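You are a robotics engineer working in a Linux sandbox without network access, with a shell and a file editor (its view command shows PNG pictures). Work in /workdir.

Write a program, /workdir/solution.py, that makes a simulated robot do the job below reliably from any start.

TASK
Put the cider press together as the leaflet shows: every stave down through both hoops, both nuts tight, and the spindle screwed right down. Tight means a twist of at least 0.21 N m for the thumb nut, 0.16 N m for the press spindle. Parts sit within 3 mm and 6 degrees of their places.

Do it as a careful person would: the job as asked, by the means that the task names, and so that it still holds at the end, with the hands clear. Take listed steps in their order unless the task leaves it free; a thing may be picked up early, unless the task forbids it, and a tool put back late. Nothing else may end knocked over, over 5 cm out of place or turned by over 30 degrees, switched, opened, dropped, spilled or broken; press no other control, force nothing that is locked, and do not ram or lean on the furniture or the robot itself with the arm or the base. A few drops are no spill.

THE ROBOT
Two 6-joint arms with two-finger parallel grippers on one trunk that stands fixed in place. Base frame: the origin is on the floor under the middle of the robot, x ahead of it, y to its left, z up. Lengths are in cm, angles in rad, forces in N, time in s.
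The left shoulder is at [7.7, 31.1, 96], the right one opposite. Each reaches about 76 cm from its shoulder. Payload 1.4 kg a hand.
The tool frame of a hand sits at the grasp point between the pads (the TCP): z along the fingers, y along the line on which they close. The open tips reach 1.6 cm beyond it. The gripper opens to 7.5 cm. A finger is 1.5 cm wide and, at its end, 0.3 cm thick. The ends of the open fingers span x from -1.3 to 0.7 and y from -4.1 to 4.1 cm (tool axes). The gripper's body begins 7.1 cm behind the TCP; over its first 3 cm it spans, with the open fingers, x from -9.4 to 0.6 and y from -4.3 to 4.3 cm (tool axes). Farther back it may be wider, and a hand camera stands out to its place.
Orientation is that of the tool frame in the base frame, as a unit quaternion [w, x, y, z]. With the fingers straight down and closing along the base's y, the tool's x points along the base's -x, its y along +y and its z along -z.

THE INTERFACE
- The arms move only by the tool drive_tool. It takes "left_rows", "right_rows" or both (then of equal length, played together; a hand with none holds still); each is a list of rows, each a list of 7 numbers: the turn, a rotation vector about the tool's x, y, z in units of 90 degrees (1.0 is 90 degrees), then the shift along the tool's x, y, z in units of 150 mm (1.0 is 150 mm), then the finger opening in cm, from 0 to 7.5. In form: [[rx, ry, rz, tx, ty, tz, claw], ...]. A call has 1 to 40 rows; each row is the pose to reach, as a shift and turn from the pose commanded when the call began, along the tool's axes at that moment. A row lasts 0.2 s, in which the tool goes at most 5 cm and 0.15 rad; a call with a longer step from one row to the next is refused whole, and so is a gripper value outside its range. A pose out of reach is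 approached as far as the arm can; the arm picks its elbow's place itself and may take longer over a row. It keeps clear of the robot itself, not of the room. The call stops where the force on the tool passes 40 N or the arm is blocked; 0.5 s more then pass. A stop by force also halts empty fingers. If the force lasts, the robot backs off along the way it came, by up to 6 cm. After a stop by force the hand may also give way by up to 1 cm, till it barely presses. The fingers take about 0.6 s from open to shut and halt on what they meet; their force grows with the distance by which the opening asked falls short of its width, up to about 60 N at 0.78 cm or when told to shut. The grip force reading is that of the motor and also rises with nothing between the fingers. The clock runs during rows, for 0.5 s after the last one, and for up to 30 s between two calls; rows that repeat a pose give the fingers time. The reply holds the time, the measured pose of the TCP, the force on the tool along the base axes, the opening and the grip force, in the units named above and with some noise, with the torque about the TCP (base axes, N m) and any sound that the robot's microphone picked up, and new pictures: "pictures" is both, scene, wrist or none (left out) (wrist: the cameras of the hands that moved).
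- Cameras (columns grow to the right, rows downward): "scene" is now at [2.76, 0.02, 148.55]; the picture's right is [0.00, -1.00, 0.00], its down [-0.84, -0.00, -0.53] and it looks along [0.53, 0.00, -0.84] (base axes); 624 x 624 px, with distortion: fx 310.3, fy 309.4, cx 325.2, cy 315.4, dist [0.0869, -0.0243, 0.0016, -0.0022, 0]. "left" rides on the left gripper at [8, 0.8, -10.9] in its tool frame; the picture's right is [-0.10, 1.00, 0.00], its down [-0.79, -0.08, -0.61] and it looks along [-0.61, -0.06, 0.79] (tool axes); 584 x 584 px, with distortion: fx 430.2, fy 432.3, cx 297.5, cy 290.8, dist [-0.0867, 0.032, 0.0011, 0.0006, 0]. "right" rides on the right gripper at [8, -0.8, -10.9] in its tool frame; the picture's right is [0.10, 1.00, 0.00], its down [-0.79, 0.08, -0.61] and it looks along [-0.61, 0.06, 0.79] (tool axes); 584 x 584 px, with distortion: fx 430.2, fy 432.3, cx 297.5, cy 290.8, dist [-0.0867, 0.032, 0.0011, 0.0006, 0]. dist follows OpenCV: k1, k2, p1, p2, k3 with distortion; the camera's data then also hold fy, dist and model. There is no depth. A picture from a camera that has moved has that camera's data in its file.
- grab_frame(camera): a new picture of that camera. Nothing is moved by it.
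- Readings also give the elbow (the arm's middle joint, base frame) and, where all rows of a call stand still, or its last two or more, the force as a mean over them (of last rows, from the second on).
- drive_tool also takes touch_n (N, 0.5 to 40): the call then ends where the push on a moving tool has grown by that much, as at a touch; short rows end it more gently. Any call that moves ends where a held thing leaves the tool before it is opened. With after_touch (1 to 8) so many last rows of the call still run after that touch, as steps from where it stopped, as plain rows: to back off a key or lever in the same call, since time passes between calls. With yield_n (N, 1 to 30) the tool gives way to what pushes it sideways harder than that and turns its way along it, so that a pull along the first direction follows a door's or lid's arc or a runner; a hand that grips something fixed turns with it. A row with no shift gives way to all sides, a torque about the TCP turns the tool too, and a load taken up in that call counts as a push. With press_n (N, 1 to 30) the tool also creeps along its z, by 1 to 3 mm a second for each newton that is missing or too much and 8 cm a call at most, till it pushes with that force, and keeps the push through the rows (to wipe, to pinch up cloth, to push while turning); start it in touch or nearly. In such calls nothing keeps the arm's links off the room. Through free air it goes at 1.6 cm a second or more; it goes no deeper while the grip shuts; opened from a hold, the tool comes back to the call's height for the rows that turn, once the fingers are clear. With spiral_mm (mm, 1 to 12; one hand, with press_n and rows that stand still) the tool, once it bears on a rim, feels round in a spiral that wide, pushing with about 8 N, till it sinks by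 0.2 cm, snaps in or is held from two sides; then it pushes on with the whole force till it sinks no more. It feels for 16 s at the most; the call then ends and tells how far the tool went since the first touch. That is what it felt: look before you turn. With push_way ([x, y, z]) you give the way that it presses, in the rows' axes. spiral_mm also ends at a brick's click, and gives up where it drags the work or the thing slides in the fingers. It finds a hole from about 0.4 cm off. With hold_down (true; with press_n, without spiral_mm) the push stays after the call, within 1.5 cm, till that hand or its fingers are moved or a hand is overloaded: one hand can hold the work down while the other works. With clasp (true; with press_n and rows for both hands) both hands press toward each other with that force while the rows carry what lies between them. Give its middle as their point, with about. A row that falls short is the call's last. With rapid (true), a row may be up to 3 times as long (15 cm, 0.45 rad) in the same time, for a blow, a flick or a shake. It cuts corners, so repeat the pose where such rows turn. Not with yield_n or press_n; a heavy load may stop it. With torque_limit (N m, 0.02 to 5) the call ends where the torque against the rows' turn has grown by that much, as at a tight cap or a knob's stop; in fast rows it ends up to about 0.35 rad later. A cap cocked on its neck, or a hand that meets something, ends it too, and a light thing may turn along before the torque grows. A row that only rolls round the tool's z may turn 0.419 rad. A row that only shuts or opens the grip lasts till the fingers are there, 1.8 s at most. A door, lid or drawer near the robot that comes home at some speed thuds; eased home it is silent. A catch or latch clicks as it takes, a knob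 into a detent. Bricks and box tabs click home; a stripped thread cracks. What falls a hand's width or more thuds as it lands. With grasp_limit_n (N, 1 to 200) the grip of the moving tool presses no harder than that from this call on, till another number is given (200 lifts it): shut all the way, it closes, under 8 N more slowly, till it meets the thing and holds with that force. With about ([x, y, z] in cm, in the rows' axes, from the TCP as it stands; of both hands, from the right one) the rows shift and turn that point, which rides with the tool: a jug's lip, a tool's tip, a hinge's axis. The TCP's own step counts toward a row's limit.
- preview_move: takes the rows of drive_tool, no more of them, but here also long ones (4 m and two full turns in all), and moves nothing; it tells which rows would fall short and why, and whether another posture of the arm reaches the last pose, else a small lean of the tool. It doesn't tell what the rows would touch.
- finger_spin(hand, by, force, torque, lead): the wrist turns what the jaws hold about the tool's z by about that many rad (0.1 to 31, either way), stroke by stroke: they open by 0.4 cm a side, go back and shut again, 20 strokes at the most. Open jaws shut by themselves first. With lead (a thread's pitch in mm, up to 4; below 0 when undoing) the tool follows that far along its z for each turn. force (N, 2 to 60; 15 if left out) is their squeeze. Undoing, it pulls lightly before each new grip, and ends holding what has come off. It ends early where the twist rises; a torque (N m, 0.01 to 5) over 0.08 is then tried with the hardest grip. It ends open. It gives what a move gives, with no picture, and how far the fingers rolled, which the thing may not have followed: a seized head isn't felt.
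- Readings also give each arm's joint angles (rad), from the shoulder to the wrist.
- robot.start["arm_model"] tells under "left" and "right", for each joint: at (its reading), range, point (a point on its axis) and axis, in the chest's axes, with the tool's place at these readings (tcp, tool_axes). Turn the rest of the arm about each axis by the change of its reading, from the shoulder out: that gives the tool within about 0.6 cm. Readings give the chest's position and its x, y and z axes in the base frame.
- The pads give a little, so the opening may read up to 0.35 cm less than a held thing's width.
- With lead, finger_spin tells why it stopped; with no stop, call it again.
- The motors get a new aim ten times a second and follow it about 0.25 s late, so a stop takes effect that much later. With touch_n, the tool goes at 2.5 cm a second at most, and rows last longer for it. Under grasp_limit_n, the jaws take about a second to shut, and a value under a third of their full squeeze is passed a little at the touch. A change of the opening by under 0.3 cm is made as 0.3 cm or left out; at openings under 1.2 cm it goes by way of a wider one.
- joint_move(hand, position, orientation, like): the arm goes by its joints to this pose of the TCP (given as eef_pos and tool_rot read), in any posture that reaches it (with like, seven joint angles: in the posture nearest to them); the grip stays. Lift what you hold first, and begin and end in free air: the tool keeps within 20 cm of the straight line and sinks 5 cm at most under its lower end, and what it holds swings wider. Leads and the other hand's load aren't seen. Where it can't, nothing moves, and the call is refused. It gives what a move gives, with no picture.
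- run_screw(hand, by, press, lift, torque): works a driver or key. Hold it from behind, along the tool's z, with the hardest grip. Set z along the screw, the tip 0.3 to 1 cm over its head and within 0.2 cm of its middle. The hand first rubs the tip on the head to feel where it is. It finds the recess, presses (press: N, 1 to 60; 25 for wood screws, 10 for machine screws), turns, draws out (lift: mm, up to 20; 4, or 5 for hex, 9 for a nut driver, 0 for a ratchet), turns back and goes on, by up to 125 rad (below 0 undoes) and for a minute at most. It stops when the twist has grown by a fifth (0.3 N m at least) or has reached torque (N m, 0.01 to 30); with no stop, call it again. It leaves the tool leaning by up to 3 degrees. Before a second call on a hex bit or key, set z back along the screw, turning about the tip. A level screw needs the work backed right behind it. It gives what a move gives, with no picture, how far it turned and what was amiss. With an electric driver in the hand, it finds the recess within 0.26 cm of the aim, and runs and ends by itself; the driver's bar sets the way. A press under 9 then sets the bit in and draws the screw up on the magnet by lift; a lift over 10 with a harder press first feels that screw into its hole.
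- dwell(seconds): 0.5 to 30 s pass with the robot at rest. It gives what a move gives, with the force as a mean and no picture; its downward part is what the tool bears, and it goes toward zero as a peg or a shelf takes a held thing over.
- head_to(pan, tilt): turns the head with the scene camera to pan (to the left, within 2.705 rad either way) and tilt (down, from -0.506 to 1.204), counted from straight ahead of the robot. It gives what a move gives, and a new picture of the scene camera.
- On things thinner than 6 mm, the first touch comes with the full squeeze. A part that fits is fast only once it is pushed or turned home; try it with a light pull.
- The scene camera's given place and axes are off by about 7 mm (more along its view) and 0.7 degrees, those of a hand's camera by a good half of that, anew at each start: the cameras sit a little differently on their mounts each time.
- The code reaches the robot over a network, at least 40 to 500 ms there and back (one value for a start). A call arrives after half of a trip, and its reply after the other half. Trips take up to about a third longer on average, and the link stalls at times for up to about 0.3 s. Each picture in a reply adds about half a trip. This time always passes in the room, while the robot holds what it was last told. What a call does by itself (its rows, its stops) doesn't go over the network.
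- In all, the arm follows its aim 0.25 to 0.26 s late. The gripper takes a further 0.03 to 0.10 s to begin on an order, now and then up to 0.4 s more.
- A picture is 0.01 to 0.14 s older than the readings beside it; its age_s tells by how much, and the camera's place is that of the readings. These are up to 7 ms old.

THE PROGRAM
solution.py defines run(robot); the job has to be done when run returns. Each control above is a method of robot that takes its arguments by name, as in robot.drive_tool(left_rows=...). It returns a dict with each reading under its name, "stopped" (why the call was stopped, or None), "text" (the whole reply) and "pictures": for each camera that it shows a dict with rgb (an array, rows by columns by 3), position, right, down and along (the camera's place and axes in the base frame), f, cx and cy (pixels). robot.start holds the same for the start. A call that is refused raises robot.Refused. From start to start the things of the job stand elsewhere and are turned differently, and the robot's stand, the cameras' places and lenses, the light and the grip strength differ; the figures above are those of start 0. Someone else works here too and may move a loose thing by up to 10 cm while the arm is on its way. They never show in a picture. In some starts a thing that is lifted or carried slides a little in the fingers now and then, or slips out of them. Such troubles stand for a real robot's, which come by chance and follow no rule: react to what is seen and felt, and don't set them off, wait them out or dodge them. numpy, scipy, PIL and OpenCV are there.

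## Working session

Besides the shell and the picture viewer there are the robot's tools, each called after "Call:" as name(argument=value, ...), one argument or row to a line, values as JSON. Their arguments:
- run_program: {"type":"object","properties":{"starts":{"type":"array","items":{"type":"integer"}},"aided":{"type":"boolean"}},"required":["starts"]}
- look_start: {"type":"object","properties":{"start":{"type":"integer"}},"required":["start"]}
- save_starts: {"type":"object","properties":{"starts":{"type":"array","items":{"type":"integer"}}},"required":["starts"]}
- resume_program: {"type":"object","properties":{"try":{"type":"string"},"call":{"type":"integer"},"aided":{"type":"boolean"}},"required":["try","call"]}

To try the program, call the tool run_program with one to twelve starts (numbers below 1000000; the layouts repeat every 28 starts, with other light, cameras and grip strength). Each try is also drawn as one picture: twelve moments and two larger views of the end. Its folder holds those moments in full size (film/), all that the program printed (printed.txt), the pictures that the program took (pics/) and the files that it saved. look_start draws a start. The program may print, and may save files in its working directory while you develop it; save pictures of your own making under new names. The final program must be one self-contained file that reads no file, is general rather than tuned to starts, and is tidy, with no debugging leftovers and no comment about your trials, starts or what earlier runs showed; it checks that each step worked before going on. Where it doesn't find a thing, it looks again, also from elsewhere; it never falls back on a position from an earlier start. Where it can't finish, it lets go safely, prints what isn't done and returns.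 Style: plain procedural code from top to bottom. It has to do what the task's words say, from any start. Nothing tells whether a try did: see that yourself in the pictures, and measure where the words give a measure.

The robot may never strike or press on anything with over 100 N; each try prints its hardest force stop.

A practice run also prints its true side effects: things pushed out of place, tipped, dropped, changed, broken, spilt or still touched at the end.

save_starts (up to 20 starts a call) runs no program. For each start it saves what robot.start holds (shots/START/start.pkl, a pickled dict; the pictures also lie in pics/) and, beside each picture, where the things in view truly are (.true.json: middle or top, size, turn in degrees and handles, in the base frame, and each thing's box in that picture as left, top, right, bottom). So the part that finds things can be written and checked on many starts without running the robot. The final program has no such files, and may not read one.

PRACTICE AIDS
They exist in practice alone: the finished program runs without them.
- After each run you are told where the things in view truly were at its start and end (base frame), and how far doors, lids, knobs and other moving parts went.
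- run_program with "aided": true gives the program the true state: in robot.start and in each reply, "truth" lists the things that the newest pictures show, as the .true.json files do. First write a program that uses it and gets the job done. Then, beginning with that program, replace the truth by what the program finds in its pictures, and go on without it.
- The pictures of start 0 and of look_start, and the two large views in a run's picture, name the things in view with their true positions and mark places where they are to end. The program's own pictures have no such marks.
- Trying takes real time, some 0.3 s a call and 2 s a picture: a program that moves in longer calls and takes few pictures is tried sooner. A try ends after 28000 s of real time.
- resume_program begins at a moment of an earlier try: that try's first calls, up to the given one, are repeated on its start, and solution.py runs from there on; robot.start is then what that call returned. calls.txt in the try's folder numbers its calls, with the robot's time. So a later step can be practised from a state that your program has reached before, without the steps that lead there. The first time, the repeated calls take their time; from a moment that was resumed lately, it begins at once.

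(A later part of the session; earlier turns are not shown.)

```bash
cd /workdir; cat p/03_edges.py p/04_belief.py
```

```text
# ---------------------------------------------------------------- fitting solids to the edges in pictures

def camera(name, picture):
    rgb = picture['rgb'].astype(np.float32)
    planes = np.dstack([rgb.mean(2), rgb[..., 0] - rgb[..., 1], rgb[..., 2] - rgb[..., 1]])
    u, _, v = np.linalg.svd(np.array([picture['right'], picture['down'], picture['along']]).T)
    return dict(name=name, rgb=rgb, planes=cv2.GaussianBlur(planes, (0, 0), .7), size=np.array(rgb.shape[1::-1]),
                f=np.array([picture['f'], picture.get('fy', picture['f'])]), c=np.array([picture['cx'], picture['cy']]),
                dist=picture.get('dist', np.zeros(5)), given=pose(u @ v, picture['position']))


def to_pixel(cam, xy):
    k1, k2, p1, p2, k3 = cam['dist']
    x, y = xy[..., 0], xy[..., 1]
    r = np.minimum(x * x + y * y, 3)
    g = 1 + r * (k1 + r * (k2 + r * k3))
    bent = [x * g + 2 * p1 * x * y + p2 * (r + 2 * x * x), y * g + p1 * (r + 2 * y * y) + 2 * p2 * x * y]
    return np.stack(bent, -1) * cam['f'] + cam['c']


def flat(T, points):
    """Points as seen by an ideal camera of focal length 1 at T."""
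    P = (points - T[:3, 3]) @ T[:3, :3]
    return P[..., :2] / np.maximum(P[..., 2:], 1e-3)


def stage(T, bodies):
    """All solids of the bodies [(model, pose)] in the frame of a camera at T."""
    points, planes, owner = [], [], []
    for k, (m, B) in enumerate(bodies):
        D = inv(T) @ B
        n = m['planes'][:, :3] @ D[:3, :3].T
        points.append(carried(D, m['points']))
        planes.append(np.c_[n, m['planes'][:, 3] - n @ D[:3, 3]])
        owner += [k] * len(m['paint'])
    npoints, nplanes, paint = (np.concatenate([m[key] for m, _ in bodies]) for key in ('npoints', 'nplanes', 'paint'))
    P, at = np.vstack(points), np.cumsum(npoints) - npoints
    xy = P[:, :2] / np.maximum(P[:, 2:], 1e-2)
    low, high = np.minimum.reduceat(xy, at), np.maximum.reduceat(xy, at)
    low[np.maximum.reduceat(P[:, 2], at) < .5] = 1e9
    return dict(points=points, planes=np.vstack(planes), nplanes=nplanes, first=np.cumsum(nplanes) - nplanes,
                low=low, high=high, paint=paint, owner=np.array(owner))


def cast(st, xy):
    """Depth, solid (-1: none) and face normal that the rays through xy meet first."""
    depth, which, normal = np.full(len(xy), 1e4), np.full(len(xy), -1), np.zeros((len(xy), 3))
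    x, y = xy[:, :1], xy[:, 1:]
    ray, solid = np.nonzero((x > st['low'][:, 0]) & (x < st['high'][:, 0]) & (y > st['low'][:, 1]) & (y < st['high'][:, 1]))
    if len(ray):
        n = st['nplanes'][solid]
        at = np.cumsum(n) - n
        index = np.arange(n.sum()) + np.repeat(st['first'][solid] - at, n)
        way, plane = xy[np.repeat(ray, n)], st['planes'][index]
        slope = plane[:, 0] * way[:, 0] + plane[:, 1] * way[:, 1] + plane[:, 2]
        t = -plane[:, 3] / np.where(slope == 0, 1e-12, slope)
        entries = np.where(slope < 0, t, -1e9)
        enter, leave = np.maximum.reduceat(entries, at), np.minimum.reduceat(np.where(slope < 0, 1e9, t), at)
        face = np.maximum.reduceat(np.where(entries == np.repeat(enter, n), index, 0), at)
        hit = np.flatnonzero((enter < leave) & (enter > .5))
        hit = hit[np.argsort(-enter[hit])]
        depth[ray[hit]], which[ray[hit]], normal[ray[hit]] = enter[hit], solid[hit], st['planes'][face[hit], :3]
    return depth, which, normal


def outline(cam, T, bodies, count, gap):
    """Points, gap pixels apart, on the visible edges of the first count bodies."""
    st, f, found = stage(T, bodies), cam['f'][0], []
    for k, (m, B) in enumerate(bodies[:count]):
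        A, E = st['points'][k][m['ends'].T]
        front = np.einsum('ekj,ej->ek', m['normals'], (inv(B) @ T)[:3, 3] - m['points'][m['ends'][:, 0]]) > 0
        sharp = np.einsum('ej,ej->e', m['normals'][:, 0], m['normals'][:, 1]) < .85
        e = np.flatnonzero(((front[:, 0] != front[:, 1]) | (front[:, 0] & sharp)) & (A[:, 2] > 2) & (E[:, 2] > 2))
        n = np.minimum(norm(A[e, :2] / A[e, 2:] - E[e, :2] / E[e, 2:]) * f / gap + (e * .618) % 1, 150).astype(int)
        along = (np.arange(n.sum()) - np.repeat(np.cumsum(n) - n, n) + .5) / np.repeat(n, n)
        e = np.repeat(e, n)
        found.append((A[e] + along[:, None] * (E[e] - A[e]), E[e] - A[e], np.full(len(e), k)))
    P, way, body = (np.concatenate(a) for a in zip(*found))
    uv = to_pixel(cam, P[:, :2] / P[:, 2:])
    P, way, body, uv = (a[((uv > 4) & (uv < cam['size'] - 5)).all(1)] for a in (P, way, body, uv))
    xy = P[:, :2] / P[:, 2:]
    tangent = unit(way[:, :2] - xy * way[:, 2:])
    n = tangent[:, ::-1] * [-1, 1]
    depth, which, normal = (np.array(np.split(a, 2)) for a in cast(st, np.vstack([xy - n * .9 / f, xy + n * .9 / f])))
    paint = np.where(which >= 0, st['paint'][which], GREEN)
    tol = .12 + P[:, 2] * 4 / f
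    own = (which >= 0) & (st['owner'][which] == body) & (depth < P[:, 2] + 4 * tol)
    shows = ((normal[0] * normal[1]).sum(1) < .88) | (np.abs(depth[0] - depth[1]) > 2.5 * tol) | (paint[0] != paint[1])
    keep = (depth.min(0) > P[:, 2] - tol) & own.any(0) & shows
    gain = norm(to_pixel(cam, xy + n / f) - uv) * f / P[:, 2]
    out = dict(point=carried(T, P), uv=uv, n=unit(to_pixel(cam, xy + tangent / f) - uv)[:, ::-1] * [-1, 1], body=body,
               paint=paint.T, slope=np.c_[n, -(n * xy).sum(1)] * gain[:, None] @ T[:3, :3].T)
    return {key: value[keep] for key, value in out.items()}


def edge_peaks(cam, edge, reach):
    """Across each outline point, pixel by pixel: how much like the expected edge a peak there is, and its exact offset."""
    t = np.arange(-reach - 2, reach + 3.)
    across = edge['uv'][:, None] + t[:, None] * edge['n'][:, None]
    aside = edge['n'][:, None, ::-1] * [1, -1]
    taps = [cv2.remap(cam['planes'], (across + k * aside).astype(np.float32), None, cv2.INTER_LINEAR,
                      borderMode=cv2.BORDER_REPLICATE) for k in (-1.5, 0, 1.5)]
    line, weight = sum(taps) / 3, np.array([1, 1.3, .8], np.float32)
    step = (line[:, 2:] - line[:, :-2]) / 2 * weight
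    size, lengthwise = norm(step), norm((taps[2] - taps[0])[:, 1:-1] / 3 * weight)
    a, b = PAINT[edge['paint'].T]
    most, least = np.maximum(a[:, 3], b[:, 3]), np.minimum(a[:, 3], b[:, 3])
    trust = np.c_[np.minimum(most, 2 * least + .2 * (most == 1)), np.ones((len(a), 2))]
    want, step = (b - a)[:, :3] * trust * weight, step * trust[:, None]
    agree = np.einsum('itk,ik->it', step, unit(want)) / np.sqrt(norm(step) ** 2 + 1)
    sure = np.clip(norm(want) / 80, 0, 1)[:, None]
    strength = size / (cv2.blur(line[..., 0], (9, 1))[:, 1:-1] + 60) * 210
    score = strength / (strength + 7) * np.clip(1 - sure * (.9 - agree), 0, 1)
    score = score * size ** 2 / (size ** 2 + 4 * lengthwise ** 2 + 1e-6)
    left, mid, right = size[:, :-2], size[:, 1:-1], size[:, 2:]
    peak = (mid > left) & (mid >= right) & (strength[:, 1:-1] > 1.8)
    offset = t[2:-2] + np.where(peak, .5 * (left - right) / np.minimum(left - 2 * mid + right, -1e-6), 0)
    return np.where(peak, score[:, 1:-1], 0), offset


def pull_table(score, offset, sigma):
    """For each whole-pixel offset: where the best peak within about sigma is, and its worth."""
    k, n = int(np.ceil(2.5 * sigma)), score.shape[1]
    t = np.arange(n) - (n - 1) / 2
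    best, worth, target = np.zeros(score.shape), np.zeros(score.shape), np.tile(t, (len(score), 1))
    score, offset = (np.pad(a, ((0, 0), (k, k))) for a in (score, offset))
    for j in range(2 * k + 1):
        s, o = score[:, j:j + n], offset[:, j:j + n]
        value = s * np.exp(-.5 * ((o - t) / sigma) ** 2)
        better = value > best
        best, worth, target = np.where(better, value, best), np.where(better, s, worth), np.where(better, o, target)
    return target, worth


def pulls(table, shift, sigma):
    """How far and how strongly the picture pulls at outline points that have been shifted."""
    target, worth = table
    n = target.shape[1]
    i = np.clip(np.rint(shift + (n - 1) / 2).astype(int), 0, n - 1) + np.arange(len(target)) * n
    rest = target.ravel()[i] - shift
    return rest, worth.ravel()[i] * np.exp(-.5 * (rest / sigma) ** 2)


def lever(edge, about):
    return np.c_[edge['slope'], np.cross(edge['point'] - about, edge['slope'])]


def match(cams, bodies, rest, L):
    """Moves cameras and bodies till the bodies' edges fit the pictures.

    Their twists (cameras first) are L @ u, for u of unit variance; rest(cam, T) gives all else that may hide them.
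    Returns u, what the pictures tell about u, and for each body its number of outline points and their mean worth.
    """
    u, spread, count = np.zeros(L.shape[1]), 1., len(bodies)
    for sweep in range(4):
        d = (L @ u).reshape(-1, 6)
        placed = [(m, twisted(T, d[len(cams) + k])) for k, (m, T) in enumerate(bodies)]
        origins, edges, rows = np.array([T[:3, 3] for _, T in placed]), [], []
        for i, cam in enumerate(cams):
            T = twisted(cam['T'], d[i])
            edge = outline(cam, T, placed + rest(cam, T), count, cam['f'][0] / (60 if sweep == 0 else 90))
            J = np.zeros((len(edge['uv']), len(d), 6))
            J[:, i] = -lever(edge, T[:3, 3])
            J[np.arange(len(J)), len(cams) + edge['body']] = lever(edge, origins[edge['body']])
            edges.append(edge)
            rows.append(J.reshape(-1, d.size) @ L)
        J, body = np.vstack(rows), np.concatenate([edge['body'] for edge in edges])
        if len(J) < 6:
            return u, np.zeros((len(u), len(u))), np.zeros(count), np.zeros(count)
        wide = spread * max(np.percentile(norm(J[body == k]), 80) for k in np.unique(body))
        search = sweep < 2 and wide > 1
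        reach = int(np.clip(2.5 * wide + 4, 5, 70)) if search else 5
        peaks = [edge_peaks(cam, edge, reach) for cam, edge in zip(cams, edges) if len(edge['uv'])]
        score, offset = (np.vstack(a) for a in zip(*peaks))
        tries = int(np.clip(12 * wide, 30, 200)) if search else 0
        U = np.vstack([0 * u, RANDOM.normal(size=(tries, len(u))) * spread * RANDOM.uniform(.3, 1.2, (tries, 1))])
        for sigma in [s for s in (8, 4) if search and s < 1.2 * wide] + [2] * (sweep < 3) + [1]:
            table, noise = pull_table(score, offset, sigma), (2. * sigma) ** 2
            if len(U) > 1:
                gain = np.linalg.inv(.4 * J.T @ J / noise + np.eye(len(u)))
                for _ in range(6):
                    r, w = pulls(table, U @ J.T, sigma)
                    U = U + ((w * r) @ J / noise - u - U) @ gain
                worth = pulls(table, U @ J.T, sigma)[1].sum(1) / 4 - norm(u + U) ** 2 / 2
                U = U[np.argsort(-worth)[:max(len(U) // 2, 8) if sigma > 1 else 1]]
            for _ in range(5 * (len(U) == 1)):
                r, w = pulls(table, J @ U[0], sigma)
                U = U + np.linalg.solve((J.T * w) @ J / noise + np.eye(len(u)), J.T @ (w * r) / noise - u - U[0])
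        u, spread = u + U[0], min(1., max(.2, 3 / max(wide, 1e-6)))
    w = pulls(table, J @ U[0], 1)[1]
    trace_match(cams, edges, w, J @ U[0])
    points = np.bincount(body, minlength=count)
    return u, (J.T * w) @ J / 4, points, np.bincount(body, w, count) / np.maximum(points, 1)


# ---------------------------------------------------------------- what is believed about arms, cameras and things

# An arm's errors: of its base, its joints' zeros, their give under weight, the load, the tool, and a rest that wanders.
BASE, ZEROS, GIVE, LOAD, TOOL, WANDER = np.split(np.arange(29), [6, 12, 16, 17, 23])
AT = {'left': np.arange(29), 'right': 29 + np.arange(29), 'scene': 58 + np.arange(6)}
STATE = np.zeros(64)
COV = np.zeros((64 + 6 * 24,) * 2)
THINGS = []
PIVOT = pose(p=[45, 0, 80])
WANDERS = np.repeat([.06, .002], 3)
MOUNT = {hand: pose(turn(EY, -.6595) @ turn(UP, np.pi / 2), [8, .8 * SIDE[hand], -11]) for hand in HANDS}
for _hand in HANDS:
    MOUNT[_hand][:3, :3] = turn(UP, .0977 * SIDE[_hand]) @ MOUNT[_hand][:3, :3]


def spread(shift, angle, lift=None, lean=None):
    """Covariance of a twist; lift and lean, where given, hold for the height and for turns about level axes."""
    lift, lean = shift if lift is None else lift, angle if lean is None else lean
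    return np.diag([shift, shift, lift, lean, lean, angle]) ** 2


def begin(robot):
    NOW.update(robot=robot, command={}, opening={}, calm={}, reading={}, walls=[], table=None)
    THINGS.clear()
    COV[:], STATE[:] = 0, 0
    bases = np.r_[AT['left'][BASE], AT['right'][BASE]]
    COV[np.ix_(bases, bases)] = np.kron(np.ones((2, 2)), spread(.6, .009))
    COV[np.ix_(AT['scene'], AT['scene'])] = spread(.7, .012)
    for hand in HANDS:
        STATE[AT[hand][GIVE]] = .001, .0095, .0145, .0145
        COV[AT[hand], AT[hand]] += np.r_[[.25] * 3, [.004] * 3, [.015] * 3, .045, .045, .06, .002, .004, .007, .01, 0,
                                         [.08] * 3, [.004] * 3, WANDERS] ** 2
    take_readings(robot.start)
    for hand in HANDS:
        NOW['command'][hand], NOW['opening'][hand], NOW['calm'][hand] = NOW['reading'][hand], 7.5, 0


def take_readings(reply):
    NOW['reply'] = reply
    for hand in HANDS:
        T = pose(Rotation.from_quat(np.roll(reply[hand + '_tool_rot'], -1)).as_matrix(), reply[hand + '_eef_pos'])
        way = twist_to(NOW['reading'].get(hand, T), T)
        fade(hand, np.exp(-norm(way[:3]) / 12 - norm(way[3:]) / .8))
        NOW['reading'][hand] = T


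def fade(hand, share):
    """Keeps only a share of what is known about an arm's wandering error."""
    at = AT[hand][WANDER]
    STATE[at] *= share
    COV[at] *= share
    COV[:, at] *= share
    COV[at, at] += (1 - share ** 2) * WANDERS ** 2


def width(hand):
    return NOW['reply'][hand + '_gripper_width']


def droop(hand, q, x):
    return x[ZEROS] + np.insert(x[GIVE] * weight_torques(hand, q, x[LOAD][0]), [0, 4], 0, -1)


def tool(hand, x=None):
    """Where the tool truly is."""
    x = STATE[AT[hand]] if x is None else x
    q = inverse(hand, NOW['reading'][hand])
    T = twisted(PIVOT, x[BASE]) @ inv(PIVOT) @ forward(hand, q + droop(hand, q, x)) @ twisted(np.eye(4), x[TOOL])
    return twisted(T, x[WANDER])


def angles_for(hand, T):
    """The joint readings at which the tool truly is at T."""
    x = STATE[AT[hand]]
    bare = inverse(hand, PIVOT @ inv(twisted(PIVOT, x[BASE])) @ twisted(T, -x[WANDER]) @ inv(twisted(np.eye(4), x[TOOL])))
    return bare - droop(hand, bare - droop(hand, bare, x), x)


def ease(hand, T):
    return slack(angles_for(hand, T))


def tool_slopes(hand, point):
    """How the twist, about point, of what rides on a tool depends on the state."""
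    x, H = STATE[AT[hand]], np.zeros((6, len(COV)))
    T = tool(hand)
    H[:, AT[hand]] = twist_at(T[:3, 3], point) @ np.transpose([twist_to(T, tool(hand, x + e)) for e in 1e-4 * np.eye(len(x))]) / 1e-4
    return H


def new_thing(kind, T, cov):
    thing = dict(kind=kind, at=len(STATE) + 6 * len(THINGS) + np.arange(6), hand=None, on=None, seat=None)
    THINGS.append(thing)
    settle_thing(thing, T, cov)
    return thing


def settle_thing(thing, T, cov, on=None):
    """Believes a thing to be at T, forgetting all else about it; one that is on another shares that one's errors."""
    at = thing['at']
    COV[at], COV[:, at] = 0, 0
    if on:
        M = twist_at(on['T'][:3, 3], T[:3, 3])
        COV[at] = M @ COV[on['at']]
        COV[:, at] = COV[:, on['at']] @ M.T
    COV[np.ix_(at, at)] += cov
    thing.update(T=T, on=on)


def of_kind(kind):
    return [thing for thing in THINGS if thing['kind'] == kind]


def with_riders(thing):
    return [thing] + [rider for other in THINGS if other['on'] is thing for rider in with_riders(other)]


def held(hand):
    return next((thing for thing in THINGS if thing['hand'] == hand), None)


def where(thing):
    return tool(thing['hand']) @ thing['T'] if thing['hand'] else thing['T']


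def doubt(thing, cov):
    """Allows for a thing having moved, together with all that is on it."""
    M = np.zeros((len(COV), 6))
    for other in with_riders(thing):
        M[other['at']] = twist_at(thing['T'][:3, 3], other['T'][:3, 3])
    COV[:] += M @ cov @ M.T


def thing_slopes(thing):
    hand = thing['hand']
    H = tool_slopes(hand, where(thing)[:3, 3]) if hand else np.zeros((6, len(COV)))
    H[:, thing['at']] = both(tool(hand)[:3, :3]) if hand else np.eye(6)
    if thing['kind'] in ROUND:
        axis = where(thing)[:3, 2]
        H[3:] -= np.outer(axis, axis) @ H[3:]
    return H


def camera_pose(cam):
    if cam['name'] == 'scene':
        return cam['given'] @ twisted(np.eye(4), STATE[AT['scene']])
    return tool(cam['name']) @ MOUNT[cam['name']]


def camera_slopes(cam):
    if cam['name'] != 'scene':
        return tool_slopes(cam['name'], cam['T'][:3, 3])
    H = np.zeros((6, len(COV)))
    H[:, AT['scene']] = both(cam['T'][:3, :3])
    return H


def snap(name):
    cam = camera(name, NOW['robot'].grab_frame(camera=name)['pictures'][name])
    cam['T'] = camera_pose(cam)
    return cam


def hand_bodies(hand, T):
    jaws = {s: T @ pose(p=s * EY * width(hand) / 2) for s in (-1, 1)}
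    return [(part[s], jaws[s]) for part in (FINGER, KNUCKLE) for s in (-1, 1)] + [(PALM[hand], T)]


def arm_bodies(hand):
    T = tool(hand)
    points, wrist, _ = chain(hand, inverse(hand, T))
    ways = unit(np.diff(points[:3], axis=0))
    links = [pose(np.c_[np.cross(wrist[:, 1], way), wrist[:, 1], way], start) for start, way in zip(points, ways)]
    return hand_bodies(hand, T) + [(MODEL['wrist'], pose(wrist, points[3]))] + [(MODEL['link'], link) for link in links]


def bodies_of(things):
    return [(MODEL[thing['kind']], where(thing)) for thing in things]


def others_than(group):
    return [thing for thing in THINGS if not any(thing is member for member in group)]


def see(cams, group, least=.3):
    """Fits a group of things to fresh pictures and, if the first of them fits well enough, believes the result.

    Each thing's 'worth' then tells how well it fitted, or is None if too little of it showed.
    """
    for cam in cams:
        cam['T'] = camera_pose(cam)
    H = np.vstack([camera_slopes(cam) for cam in cams] + [thing_slopes(thing) for thing in group])
    blur = np.tile([.015, .015, .015, .0008, .0008, .0008], len(cams) + len(group))
    values, vectors = np.linalg.eigh(H @ COV @ H.T + np.diag(blur ** 2))
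    still, arms = bodies_of(others_than(group)), {hand: arm_bodies(hand) for hand in HANDS}

    def rest(cam, T):
        if cam['name'] == 'scene':
            return still + arms['left'] + arms['right']
        return still + arms[OTHER[cam['name']]] + hand_bodies(cam['name'], T @ inv(MOUNT[cam['name']]))[:5]

    u, told, points, worth = match(cams, bodies_of(group), rest, vectors * np.sqrt(values))
    for thing, n, w in zip(group, points, worth):
        thing['worth'] = w if n >= 10 else None
    trace_see(cams, group, points, worth, u)
    if (group[0]['worth'] or 0) < least:
        return False
    K = COV @ H.T @ (vectors / np.sqrt(values))
    change = K @ u
    COV[:] -= K @ (np.eye(len(u)) - np.linalg.inv(np.eye(len(u)) + told)) @ K.T
    COV[:] = (COV + COV.T) / 2
    STATE[:] += change[:len(STATE)]
    for thing in THINGS:
        thing['T'] = twisted(thing['T'], change[thing['at']])
    trace_belief(group)
    return True


def fit_mount(cams, start):
    """Finds how a hand's camera sits on its mount, from the open fingers in its pictures."""
    hand = cams[0]['name']
    bodies = hand_bodies(hand, np.eye(4))
    L = np.vstack([np.sqrt(spread(.35, .004))] * len(cams) + [np.zeros((12, 6))])
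    u = match([dict(cam, T=start) for cam in cams], bodies[:2], lambda cam, T: bodies[2:], L)[0]
    MOUNT[hand] = twisted(start, L[:6] @ u)
```

```bash
cd /workdir; cat p/05_moves.py p/07_plan.py
```

```text
# ---------------------------------------------------------------- keeping clear

def standing(skip=()):
    """All that stands about, as [(prisms, pose)]."""
    things = [(BULK[thing['kind']], thing['T']) for thing in others_than(skip) if not thing['hand']]
    return things + NOW['walls'] + [(BULK['trunk'], np.eye(4))]


def obstacles(skip=()):
    return prism_set(standing(skip))


def prism_set(placed):
    prisms = np.vstack([p for p, _ in placed])
    frames = np.array([T @ pose(p=[x, y, (bottom + top) / 2]) for p, T in placed for x, y, bottom, top in p[:, :4]])
    half = np.c_[prisms[:, 4:6] + prisms[:, 6:7], (prisms[:, 3] - prisms[:, 2]) / 2]
    return dict(prisms=prisms, frames=frames, half=half, extent=(np.abs(frames[:, :3, :3]) @ half[..., None])[..., 0])


def gaps(points, radii, room, far=3.):
    """The gap between balls and the nearest prism of room, counted up to far."""
    P, r = points.reshape(-1, 3), np.broadcast_to(radii, points.shape[:-1]).ravel()
    gap = np.full(len(P), far)
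    for prism, frame, half, extent in zip(room['prisms'], room['frames'], room['half'], room['extent']):
        near = np.flatnonzero(P[:, 2] - r < frame[2, 3] + extent[2] + far)
        near = near[(np.abs(P[near, :2] - frame[:2, 3]) < extent[:2] + far + r[near, None]).all(1)]
        if len(near):
            local = np.abs((P[near] - frame[:3, 3]) @ frame[:3, :3])
            out = local[:, :2] - prism[4:6]
            side = norm(np.maximum(out, 0)) + np.minimum(out.max(1), 0) - prism[6]
            out = np.c_[np.maximum(side, -side - prism[7]), local[:, 2] - half[2]]
            gap[near] = np.minimum(gap[near], norm(np.maximum(out, 0)) + np.minimum(out.max(1), 0) - r[near])
    return gap.reshape(points.shape[:-1])


def arm_balls(hand, T, opening):
    """Balls that fill hand, wrist and forearm with the tool at the poses T."""
    balls = BALLS[hand]
    points, wrist, _ = chain(hand, inverse(hand, T))
    own = balls[:, :3] + np.multiply.outer(opening, balls[:, 4:] * EY / 2)
    joint = carried(pose(wrist, points[..., 3, :]), [[-6.3, 0, 0], [-3.5, 0, -6], [0, 0, -7.4]])
    forearm = points[..., 2:3, :] + (points[..., 1:2, :] - points[..., 2:3, :]) * np.linspace(.2, 1, 5)[:, None]
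    return np.concatenate([carried(T, own), joint, forearm], -2), np.r_[balls[:, 3], 4, 3.3, 4, [4.2] * 5]


def clearance(hand, T, opening, room, cargo=None, partner=None):
    """The least gap that the arm, and points that it carries, keep with the tool at the poses T."""
    points, radii = arm_balls(hand, T, opening)
    if cargo is not None:
        points, radii = np.concatenate([points, carried(T, cargo)], -2), np.r_[radii, np.zeros(len(cargo))]
    gap = np.minimum(gaps(points, radii, room), points[..., 2] - radii - TABLE).min(-1)
    if partner is not None:
        theirs, sizes = partner
        coarse = (radii > .9) | (np.arange(len(radii)) % 4 == 0)
        points, radii = points[..., coarse, :], radii[coarse]
        apart = norm(points)[..., None] ** 2 + norm(theirs) ** 2 - 2 * points @ theirs.T
        gap = np.minimum(gap, (np.sqrt(np.maximum(apart, 0)) - radii[:, None] - sizes).min((-1, -2)) - 2)
    return gap


def cargo_of(hand):
    thing = held(hand)
    return carried(thing['T'], SKIN[thing['kind']]) if thing else None


def as_partner(hand, poses=None):
    """Balls that fill an arm where it is, or at each of some poses."""
    poses = tool(hand)[None] if poses is None else poses
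    points, radii = arm_balls(hand, poses, width(hand))
    coarse = (radii > .9) | (np.arange(len(radii)) % 4 == 0)
    points, radii = points[:, coarse].reshape(-1, 3), np.tile(radii[coarse], len(poses))
    if held(hand):
        cargo = carried(poses, cargo_of(hand)).reshape(-1, 3)
        points, radii = np.vstack([points, cargo]), np.r_[radii, np.zeros(len(cargo))]
    return points, radii


def route(hand, goal, opening):
    """Tool poses between which the arm gets to goal by its joints without touching anything, or None."""
    start, room, cargo, partner = tool(hand), obstacles(), cargo_of(hand), as_partner(OTHER[hand])
    ends = np.array([start, goal])
    near_ends = np.minimum(clearance(hand, ends, opening, room, cargo, partner), 1.5) - .15
    vias = [raised(backed(T, back), up) for T in ends for back, up in ((0, 3), (0, 7), (0, 12), (0, 17), (5, 0), (5, 5), (10, 4), (7, 11))]
    middle = inverse(hand, ends)[:, 0]
    for count in (12, 60):
        towards = RANDOM.uniform(middle.min() - .3, middle.max() + .3, count)
        places = SHOULDER[hand] + turn(UP, towards)[:, :, 0] * RANDOM.uniform(26, 56, (count, 1)) + UP * RANDOM.uniform(2, 20, (count, 1))
        extra = pose(leaning(towards + RANDOM.normal(0, .5, count), RANDOM.uniform(.5, 1.3, count)), places)
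        nodes = np.concatenate([np.array(vias), extra])
        nodes = nodes[ease(hand, nodes) > .03]
        nodes = np.concatenate([ends, nodes[clearance(hand, nodes, opening, room, cargo, partner) > 1.5]])
        q = inverse(hand, nodes)
        cost = norm((q[:, None] - q) * [45, 35, 30, 22, 22, 22]) + 4
        free = set()
        while True:
            before = dijkstra(cost, indices=0, return_predecessors=True)[1]
            if before[1] < 0:
                break
            path = [1]
            while path[0]:
                path.insert(0, before[path[0]])
            for a, b in zip(path, path[1:]):
                if (a, b) not in free:
                    T = forward(hand, np.linspace(q[a], q[b], int(cost[a, b] / 1.5)))
                    away = norm(T[:, None, :3, 3] - ends[:, :3, 3])
                    if (clearance(hand, T, opening, room, cargo, partner) < np.minimum((near_ends + .2 * away).min(1), 1.5)).any():
                        cost[a, b] = cost[b, a] = 0
                        break
                    free.add((a, b))
            else:
                return nodes[path]
    return None


# ---------------------------------------------------------------- moving

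def paced(at, step, angle=.13):
    """Poses at(0..1), a row apart, that start and end gently."""
    for n in range(1, 400):
        speed = np.minimum(np.minimum(np.arange(n), np.arange(n)[::-1]) + 1, 3)
        T = at(np.r_[0, np.cumsum(speed) / speed.sum()])
        turns = norm(rotvec(T[1:, :3, :3] @ np.swapaxes(T[:-1, :3, :3], 1, 2)))
        if norm(np.diff(T[:, :3, 3], axis=0)).max() <= step and turns.max() <= angle:
            return list(T[1:])


def straight(A, B, step=1.5):
    return paced(lambda s: twisted(A, np.outer(s, twist_to(A, B))), step)


def rows_for(hand, commands, opening):
    D = inv(NOW['command'][hand]) @ commands
    return np.c_[rotvec(D[:, :3, :3]) / (np.pi / 2), D[:, :3, 3] / 15, np.full(len(D), opening)].tolist()


def play(commands, free=True, **options):
    """Plays commanded poses {hand: poses}. Returns why the robot stopped on the way, if it did."""
    for k in range(0, max(len(T) for T in commands.values()), 40):
        rows = {hand + '_rows': rows_for(hand, T[k:k + 40], NOW['opening'][hand]) for hand, T in commands.items()}
        reply = NOW['robot'].drive_tool(**rows, **options)
        take_readings(reply)
        stopped = reply['stopped'] or next((key for key in reply if 'out of reach' in key), None)
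        for hand, T in commands.items():
            last = T[k:k + 40][-1]
            NOW['calm'][hand] = 0 if stopped else NOW['calm'][hand] + free
            trust = 1 if stopped else free * max(1 / (NOW['calm'][hand] + 1), .12)
            NOW['command'][hand] = twisted(last, trust * twist_to(last, NOW['reading'][hand]))
        trace_play(commands, reply, stopped, options)
        if stopped:
            return stopped
    return None


def commands_for(hand, poses):
    """The commands that truly bring the tool to poses; they leave the present command in small steps."""
    T = np.concatenate([NOW['command'][hand][None], forward(hand, angles_for(hand, np.array(poses)))])
    return np.array([row for A, B in zip(T, T[1:]) for row in paced(lambda s: twisted(A, np.outer(s, twist_to(A, B))), 4.8, .147)])


def aimed(hand):
    """Where the tool would truly be if it were just where it was told to go."""
    return tool(hand) @ inv(NOW['reading'][hand]) @ NOW['command'][hand]


def glide(hand, goal, step=1.5, **options):
    """Moves the tool in a straight line."""
    return play({hand: commands_for(hand, straight(aimed(hand), goal, step) + [goal])}, **options)


def set_jaws(hand, opening, **options):
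    NOW['opening'][hand] = opening
    return play({hand: np.array([NOW['command'][hand]] * 4)}, free=False, **options)


def park_poses(hand):
    towards, out, high = grid(SIDE[hand] * np.array([.95, .6, .2, -.3]), [30, 25], [6, 12])
    return pose(leaning(towards, .45), SHOULDER[hand] + turn(UP, towards)[:, :, 0] * out[:, None] + UP * high[:, None])


def make_way(hand, partner):
    """Parks an arm if it is near balls that the other one is going to fill."""
    room, opening = obstacles(), width(hand)
    if clearance(hand, tool(hand), opening, room, partner=partner) >= min(clearance(hand, tool(hand), opening, room), 1.5):
        return
    poses = park_poses(hand)
    poses = poses[(ease(hand, poses) > .05) & (clearance(hand, poses, opening, room, partner=partner) > 1.5)]
    if not any(travel(hand, T, ask=False) for T in poses):
        raise RuntimeError('the arms are in each other\'s way')


def travel(hand, goal, opening=None, then=(), ask=True):
    """Takes the tool to goal round all obstacles, with room for the poses that it will then take. Tells whether it got there."""
    opening = NOW['opening'][hand] if opening is None else opening
    widest = width(hand) if held(hand) else max(opening, width(hand))
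    if ask:
        make_way(OTHER[hand], as_partner(hand, np.array([goal, *then])))
    path = route(hand, goal, widest)
    if path is None and ask and travel(OTHER[hand], park_poses(OTHER[hand])[0], ask=False):
        path = route(hand, goal, widest)
    if path is None:
        return False
    q = inverse(hand, path)
    poses = [T for a, b in zip(q, q[1:]) for T in paced(lambda s: forward(hand, a + np.outer(s, b - a)), 3.5 if held(hand) else 4.4)]
    NOW['opening'][hand] = opening
    return not play({hand: commands_for(hand, poses + [goal])})


# ---------------------------------------------------------------- choosing grips

def grips(spots, tilts=np.radians(np.arange(-60, 121, 7.5))):
    """Tool poses in a thing's frame, with the widths gripped and a cost, for spots (point, headings, width, cost)."""
    found = []
    for point, headings, across, cost in spots:
        towards, tilt = grid(np.radians(headings), tilts)
        found.append((backed(pose(leaning(towards, tilt), point), 1.), np.full(len(tilt), across), cost + .25 * (tilt - .35) ** 2))
    return [np.concatenate(a) for a in zip(*found)]


def face_grips():
    """Grips on the two faces of the spindle's knob."""
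    towards, roll = grid(np.radians(ALL_ROUND), [-np.pi / 2, np.pi / 2])
    T = backed(pose(leaning(towards, np.pi / 2) @ turn(UP, roll), (SHAFT + .78) * UP), 2.55)
    return T, np.full(len(T), 1.56), np.full(len(T), .3)


ALL_ROUND = np.arange(0, 360, 15)
GRIPS = dict(
    hoop=grips([(turn(UP, np.radians(a)) @ [5.03, 0, 5.35], [a - 90, a + 90], 1.98, 0) for a in (36, 72, 108, 144, 216, 252, 288, 324)]),
    stave=grips([([0, 0, z], headings, across, cost) for z, cost in ((8.3, .02), (7.6, 0))
                 for headings, across in (([0, 180], 1.2), ([90, 270], 2.3))]),
    plunger=grips([([0, 0, z], ALL_ROUND, 2.38, cost) for z, cost in ((8.7, 0), (7.6, .02))]),
    sleeve=grips([([0, 0, z], ALL_ROUND, 1.96, cost) for z, cost in ((3.7, 0), (2.4, .03))]),
    beam=grips([([x, 0, 1.08], [0, 180], 3.2, .04 * abs(x)) for x in (0, -3, 3)]),
    nut=grips([([0, 0, 1.08], ALL_ROUND, 3., 0)]),
    spindle=[np.concatenate(a) for a in zip(grips([([0, 0, SHAFT + .5], ALL_ROUND, 2 * KNOB, 0)]), face_grips())])
TURNED_OVER = {kind: pose(turn(EX, np.pi), height * UP) for kind, height in dict(stave=9, sleeve=5.6, nut=1.6).items()}
# How far above its seat a part clears the press, and how far above it the close fit begins.
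CLEAR = dict(hoop=9.4, stave=9., plunger=9., sleeve=8.8, beam=3.2, nut=1.46, spindle=2.3)
ENTRY = dict(CLEAR, stave=6.2, plunger=6.2)
APPROACH, JAW_GAP = 6., 1.3


def alike(kind, T):
    """The poses in which a part is just as it is at T."""
    return T @ pose(turn(UP, np.radians(ALL_ROUND if kind in ROUND else [0, 180])))


def upright(T):
    return T[2, 2] > .95


def lift_for(thing):
    return 4. if thing['on'] else 2.


def pick_ease(hand, thing, start, tools, across, room):
    """How well a hand takes a thing at start with each of the tool poses; below 0 it cannot."""
    way = np.array([tools, backed(tools, APPROACH / 3), backed(tools, APPROACH), raised(tools, lift_for(thing))])
    worth = np.where(np.abs(tools[:, 2, 1]) < .3, np.minimum(ease(hand, way).min(0) - .04, .25), -1)
    good = np.flatnonzero(worth > 0)
    gap = clearance(hand, way[:3, good], across[good] + JAW_GAP, room).min(0, initial=9)
    worth[good] = np.where(gap > .17, worth[good] + .2 * np.minimum(gap, .5), -1)
    return worth


def best_plan(thing, goals, rise, start=None, drops=(0.,), hands=HANDS):
    """The best hand and grip for taking a thing from start and lowering it by rise to one of the goals, or None.

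    Where the hand cannot go all the way down, it may let go at the least of the heights drops that it gets to.
    """
    kind = thing['kind']
    start = thing['T'] if start is None else start
    grip, across, cost = GRIPS[kind]
    number = np.arange(len(goals))
    if kind in TURNED_OVER and not upright(start):
        grip, across, cost = np.concatenate([grip, TURNED_OVER[kind] @ grip]), np.tile(across, 2), np.tile(cost, 2)
        goals, number = np.concatenate([goals, goals @ TURNED_OVER[kind]]), np.tile(number, 2)
    room, best = obstacles([thing]), None
    with_thing = prism_set([(BULK[kind], start)] + standing([thing]))
    for hand in hands:
        taking = pick_ease(hand, thing, start, start @ grip, across, with_thing)
        g, k = grid(np.flatnonzero(taking > 0), np.arange(len(goals)))
        put = goals[k] @ grip[g]
        near = slack(inverse(hand, raised(put, rise))) > -.1
        g, k, put = g[near], k[near], put[near]
        room_left = ease(hand, np.array([put, raised(put, rise + 1.5)])).min(0) - .04
        worth = np.where(room_left > 0, taking[g] + np.minimum(room_left, .25) * 1.5 - cost[g], -9)
        order = np.argsort(-worth)[:min(np.sum(worth > -9), 400)]
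        for some in np.array_split(order, len(order) // 25 + 1):
            if not len(some) or best and worth[some[0]] + .2 < best['worth']:
                break
            heights = np.r_[drops, np.linspace(drops[-1], rise, 5)[1:]]
            gap = clearance(hand, raised(put[some], heights[:, None]), across[g[some]] + .7, room)
            gap = np.minimum.accumulate(gap[::-1])[::-1][:len(drops)]
            total = np.where(gap > .17, worth[some] + .25 * np.minimum(gap, .8) - .12 * np.array(drops)[:, None], -9)
            d, j = np.unravel_index(total.argmax(), total.shape)
            if total[d, j] > (best['worth'] if best else -9):
                i = some[j]
                best = dict(worth=total[d, j], hand=hand, grip=grip[g[i]], across=across[g[i]], goal=goals[k[i]],
                            number=number[k[i]], drop=drops[d])
    return best


def lookouts(hand, point, distances):
    """Tool poses from which a hand's camera sees a point, just below the fingertips."""
    towards, tilt, far = grid(heading(point - SHOULDER[hand]) + np.linspace(-1.6, 1.6, 13), np.arange(.1, 1.25, .22), distances)
    R = leaning(towards, tilt)
    return pose(R, point - far[:, None] * (R @ [-.31, 0, .95]) - R @ MOUNT[hand][:3, 3])


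def shown(hand, T, points, bodies):
    """The share of some points that a hand's camera sees past bodies, with the tool at T."""
    C = T @ MOUNT[hand]
    xy = flat(C, points)
    depth = cast(stage(C, bodies + hand_bodies(hand, T)), xy)[0]
    return np.mean((depth > (points - C[:3, 3]) @ C[:3, 2] - .5) & (np.abs(xy) < .6).all(1))


def watch(hand, points, way):
    """Brings a hand to where its camera sees points from another side than the other hand, which will take the poses way."""
    centre, worker = points.mean(0), OTHER[hand]
    poses = np.concatenate([tool(hand)[None], lookouts(hand, centre, [21, 26, 32])])
    sight = centre - (poses @ MOUNT[hand])[:, :3, 3]
    theirs = unit(centre - (way[0] @ MOUNT[worker])[:3, 3])
    worth = np.minimum(norm(np.cross(unit(sight), theirs)), .9) - .015 * norm(sight) - .8 * np.abs(unit(sight)[:, 2] + .55)
    worth[0] += .2
    good = np.flatnonzero(ease(hand, poses) > .06)
    good = good[clearance(hand, poses[good], width(hand), obstacles(), partner=as_partner(worker, way)) > 2]
    good = good[np.argsort(-worth[good])[:25]]
    bodies = hand_bodies(worker, way[0])
    seen = np.array([shown(hand, poses[i], points, bodies) for i in good])
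    for i in good[seen > .3][np.argsort(-(worth[good] + seen)[seen > .3])[:3]]:
        if i == 0 or travel(hand, poses[i], ask=False):
            return True
    return False
```

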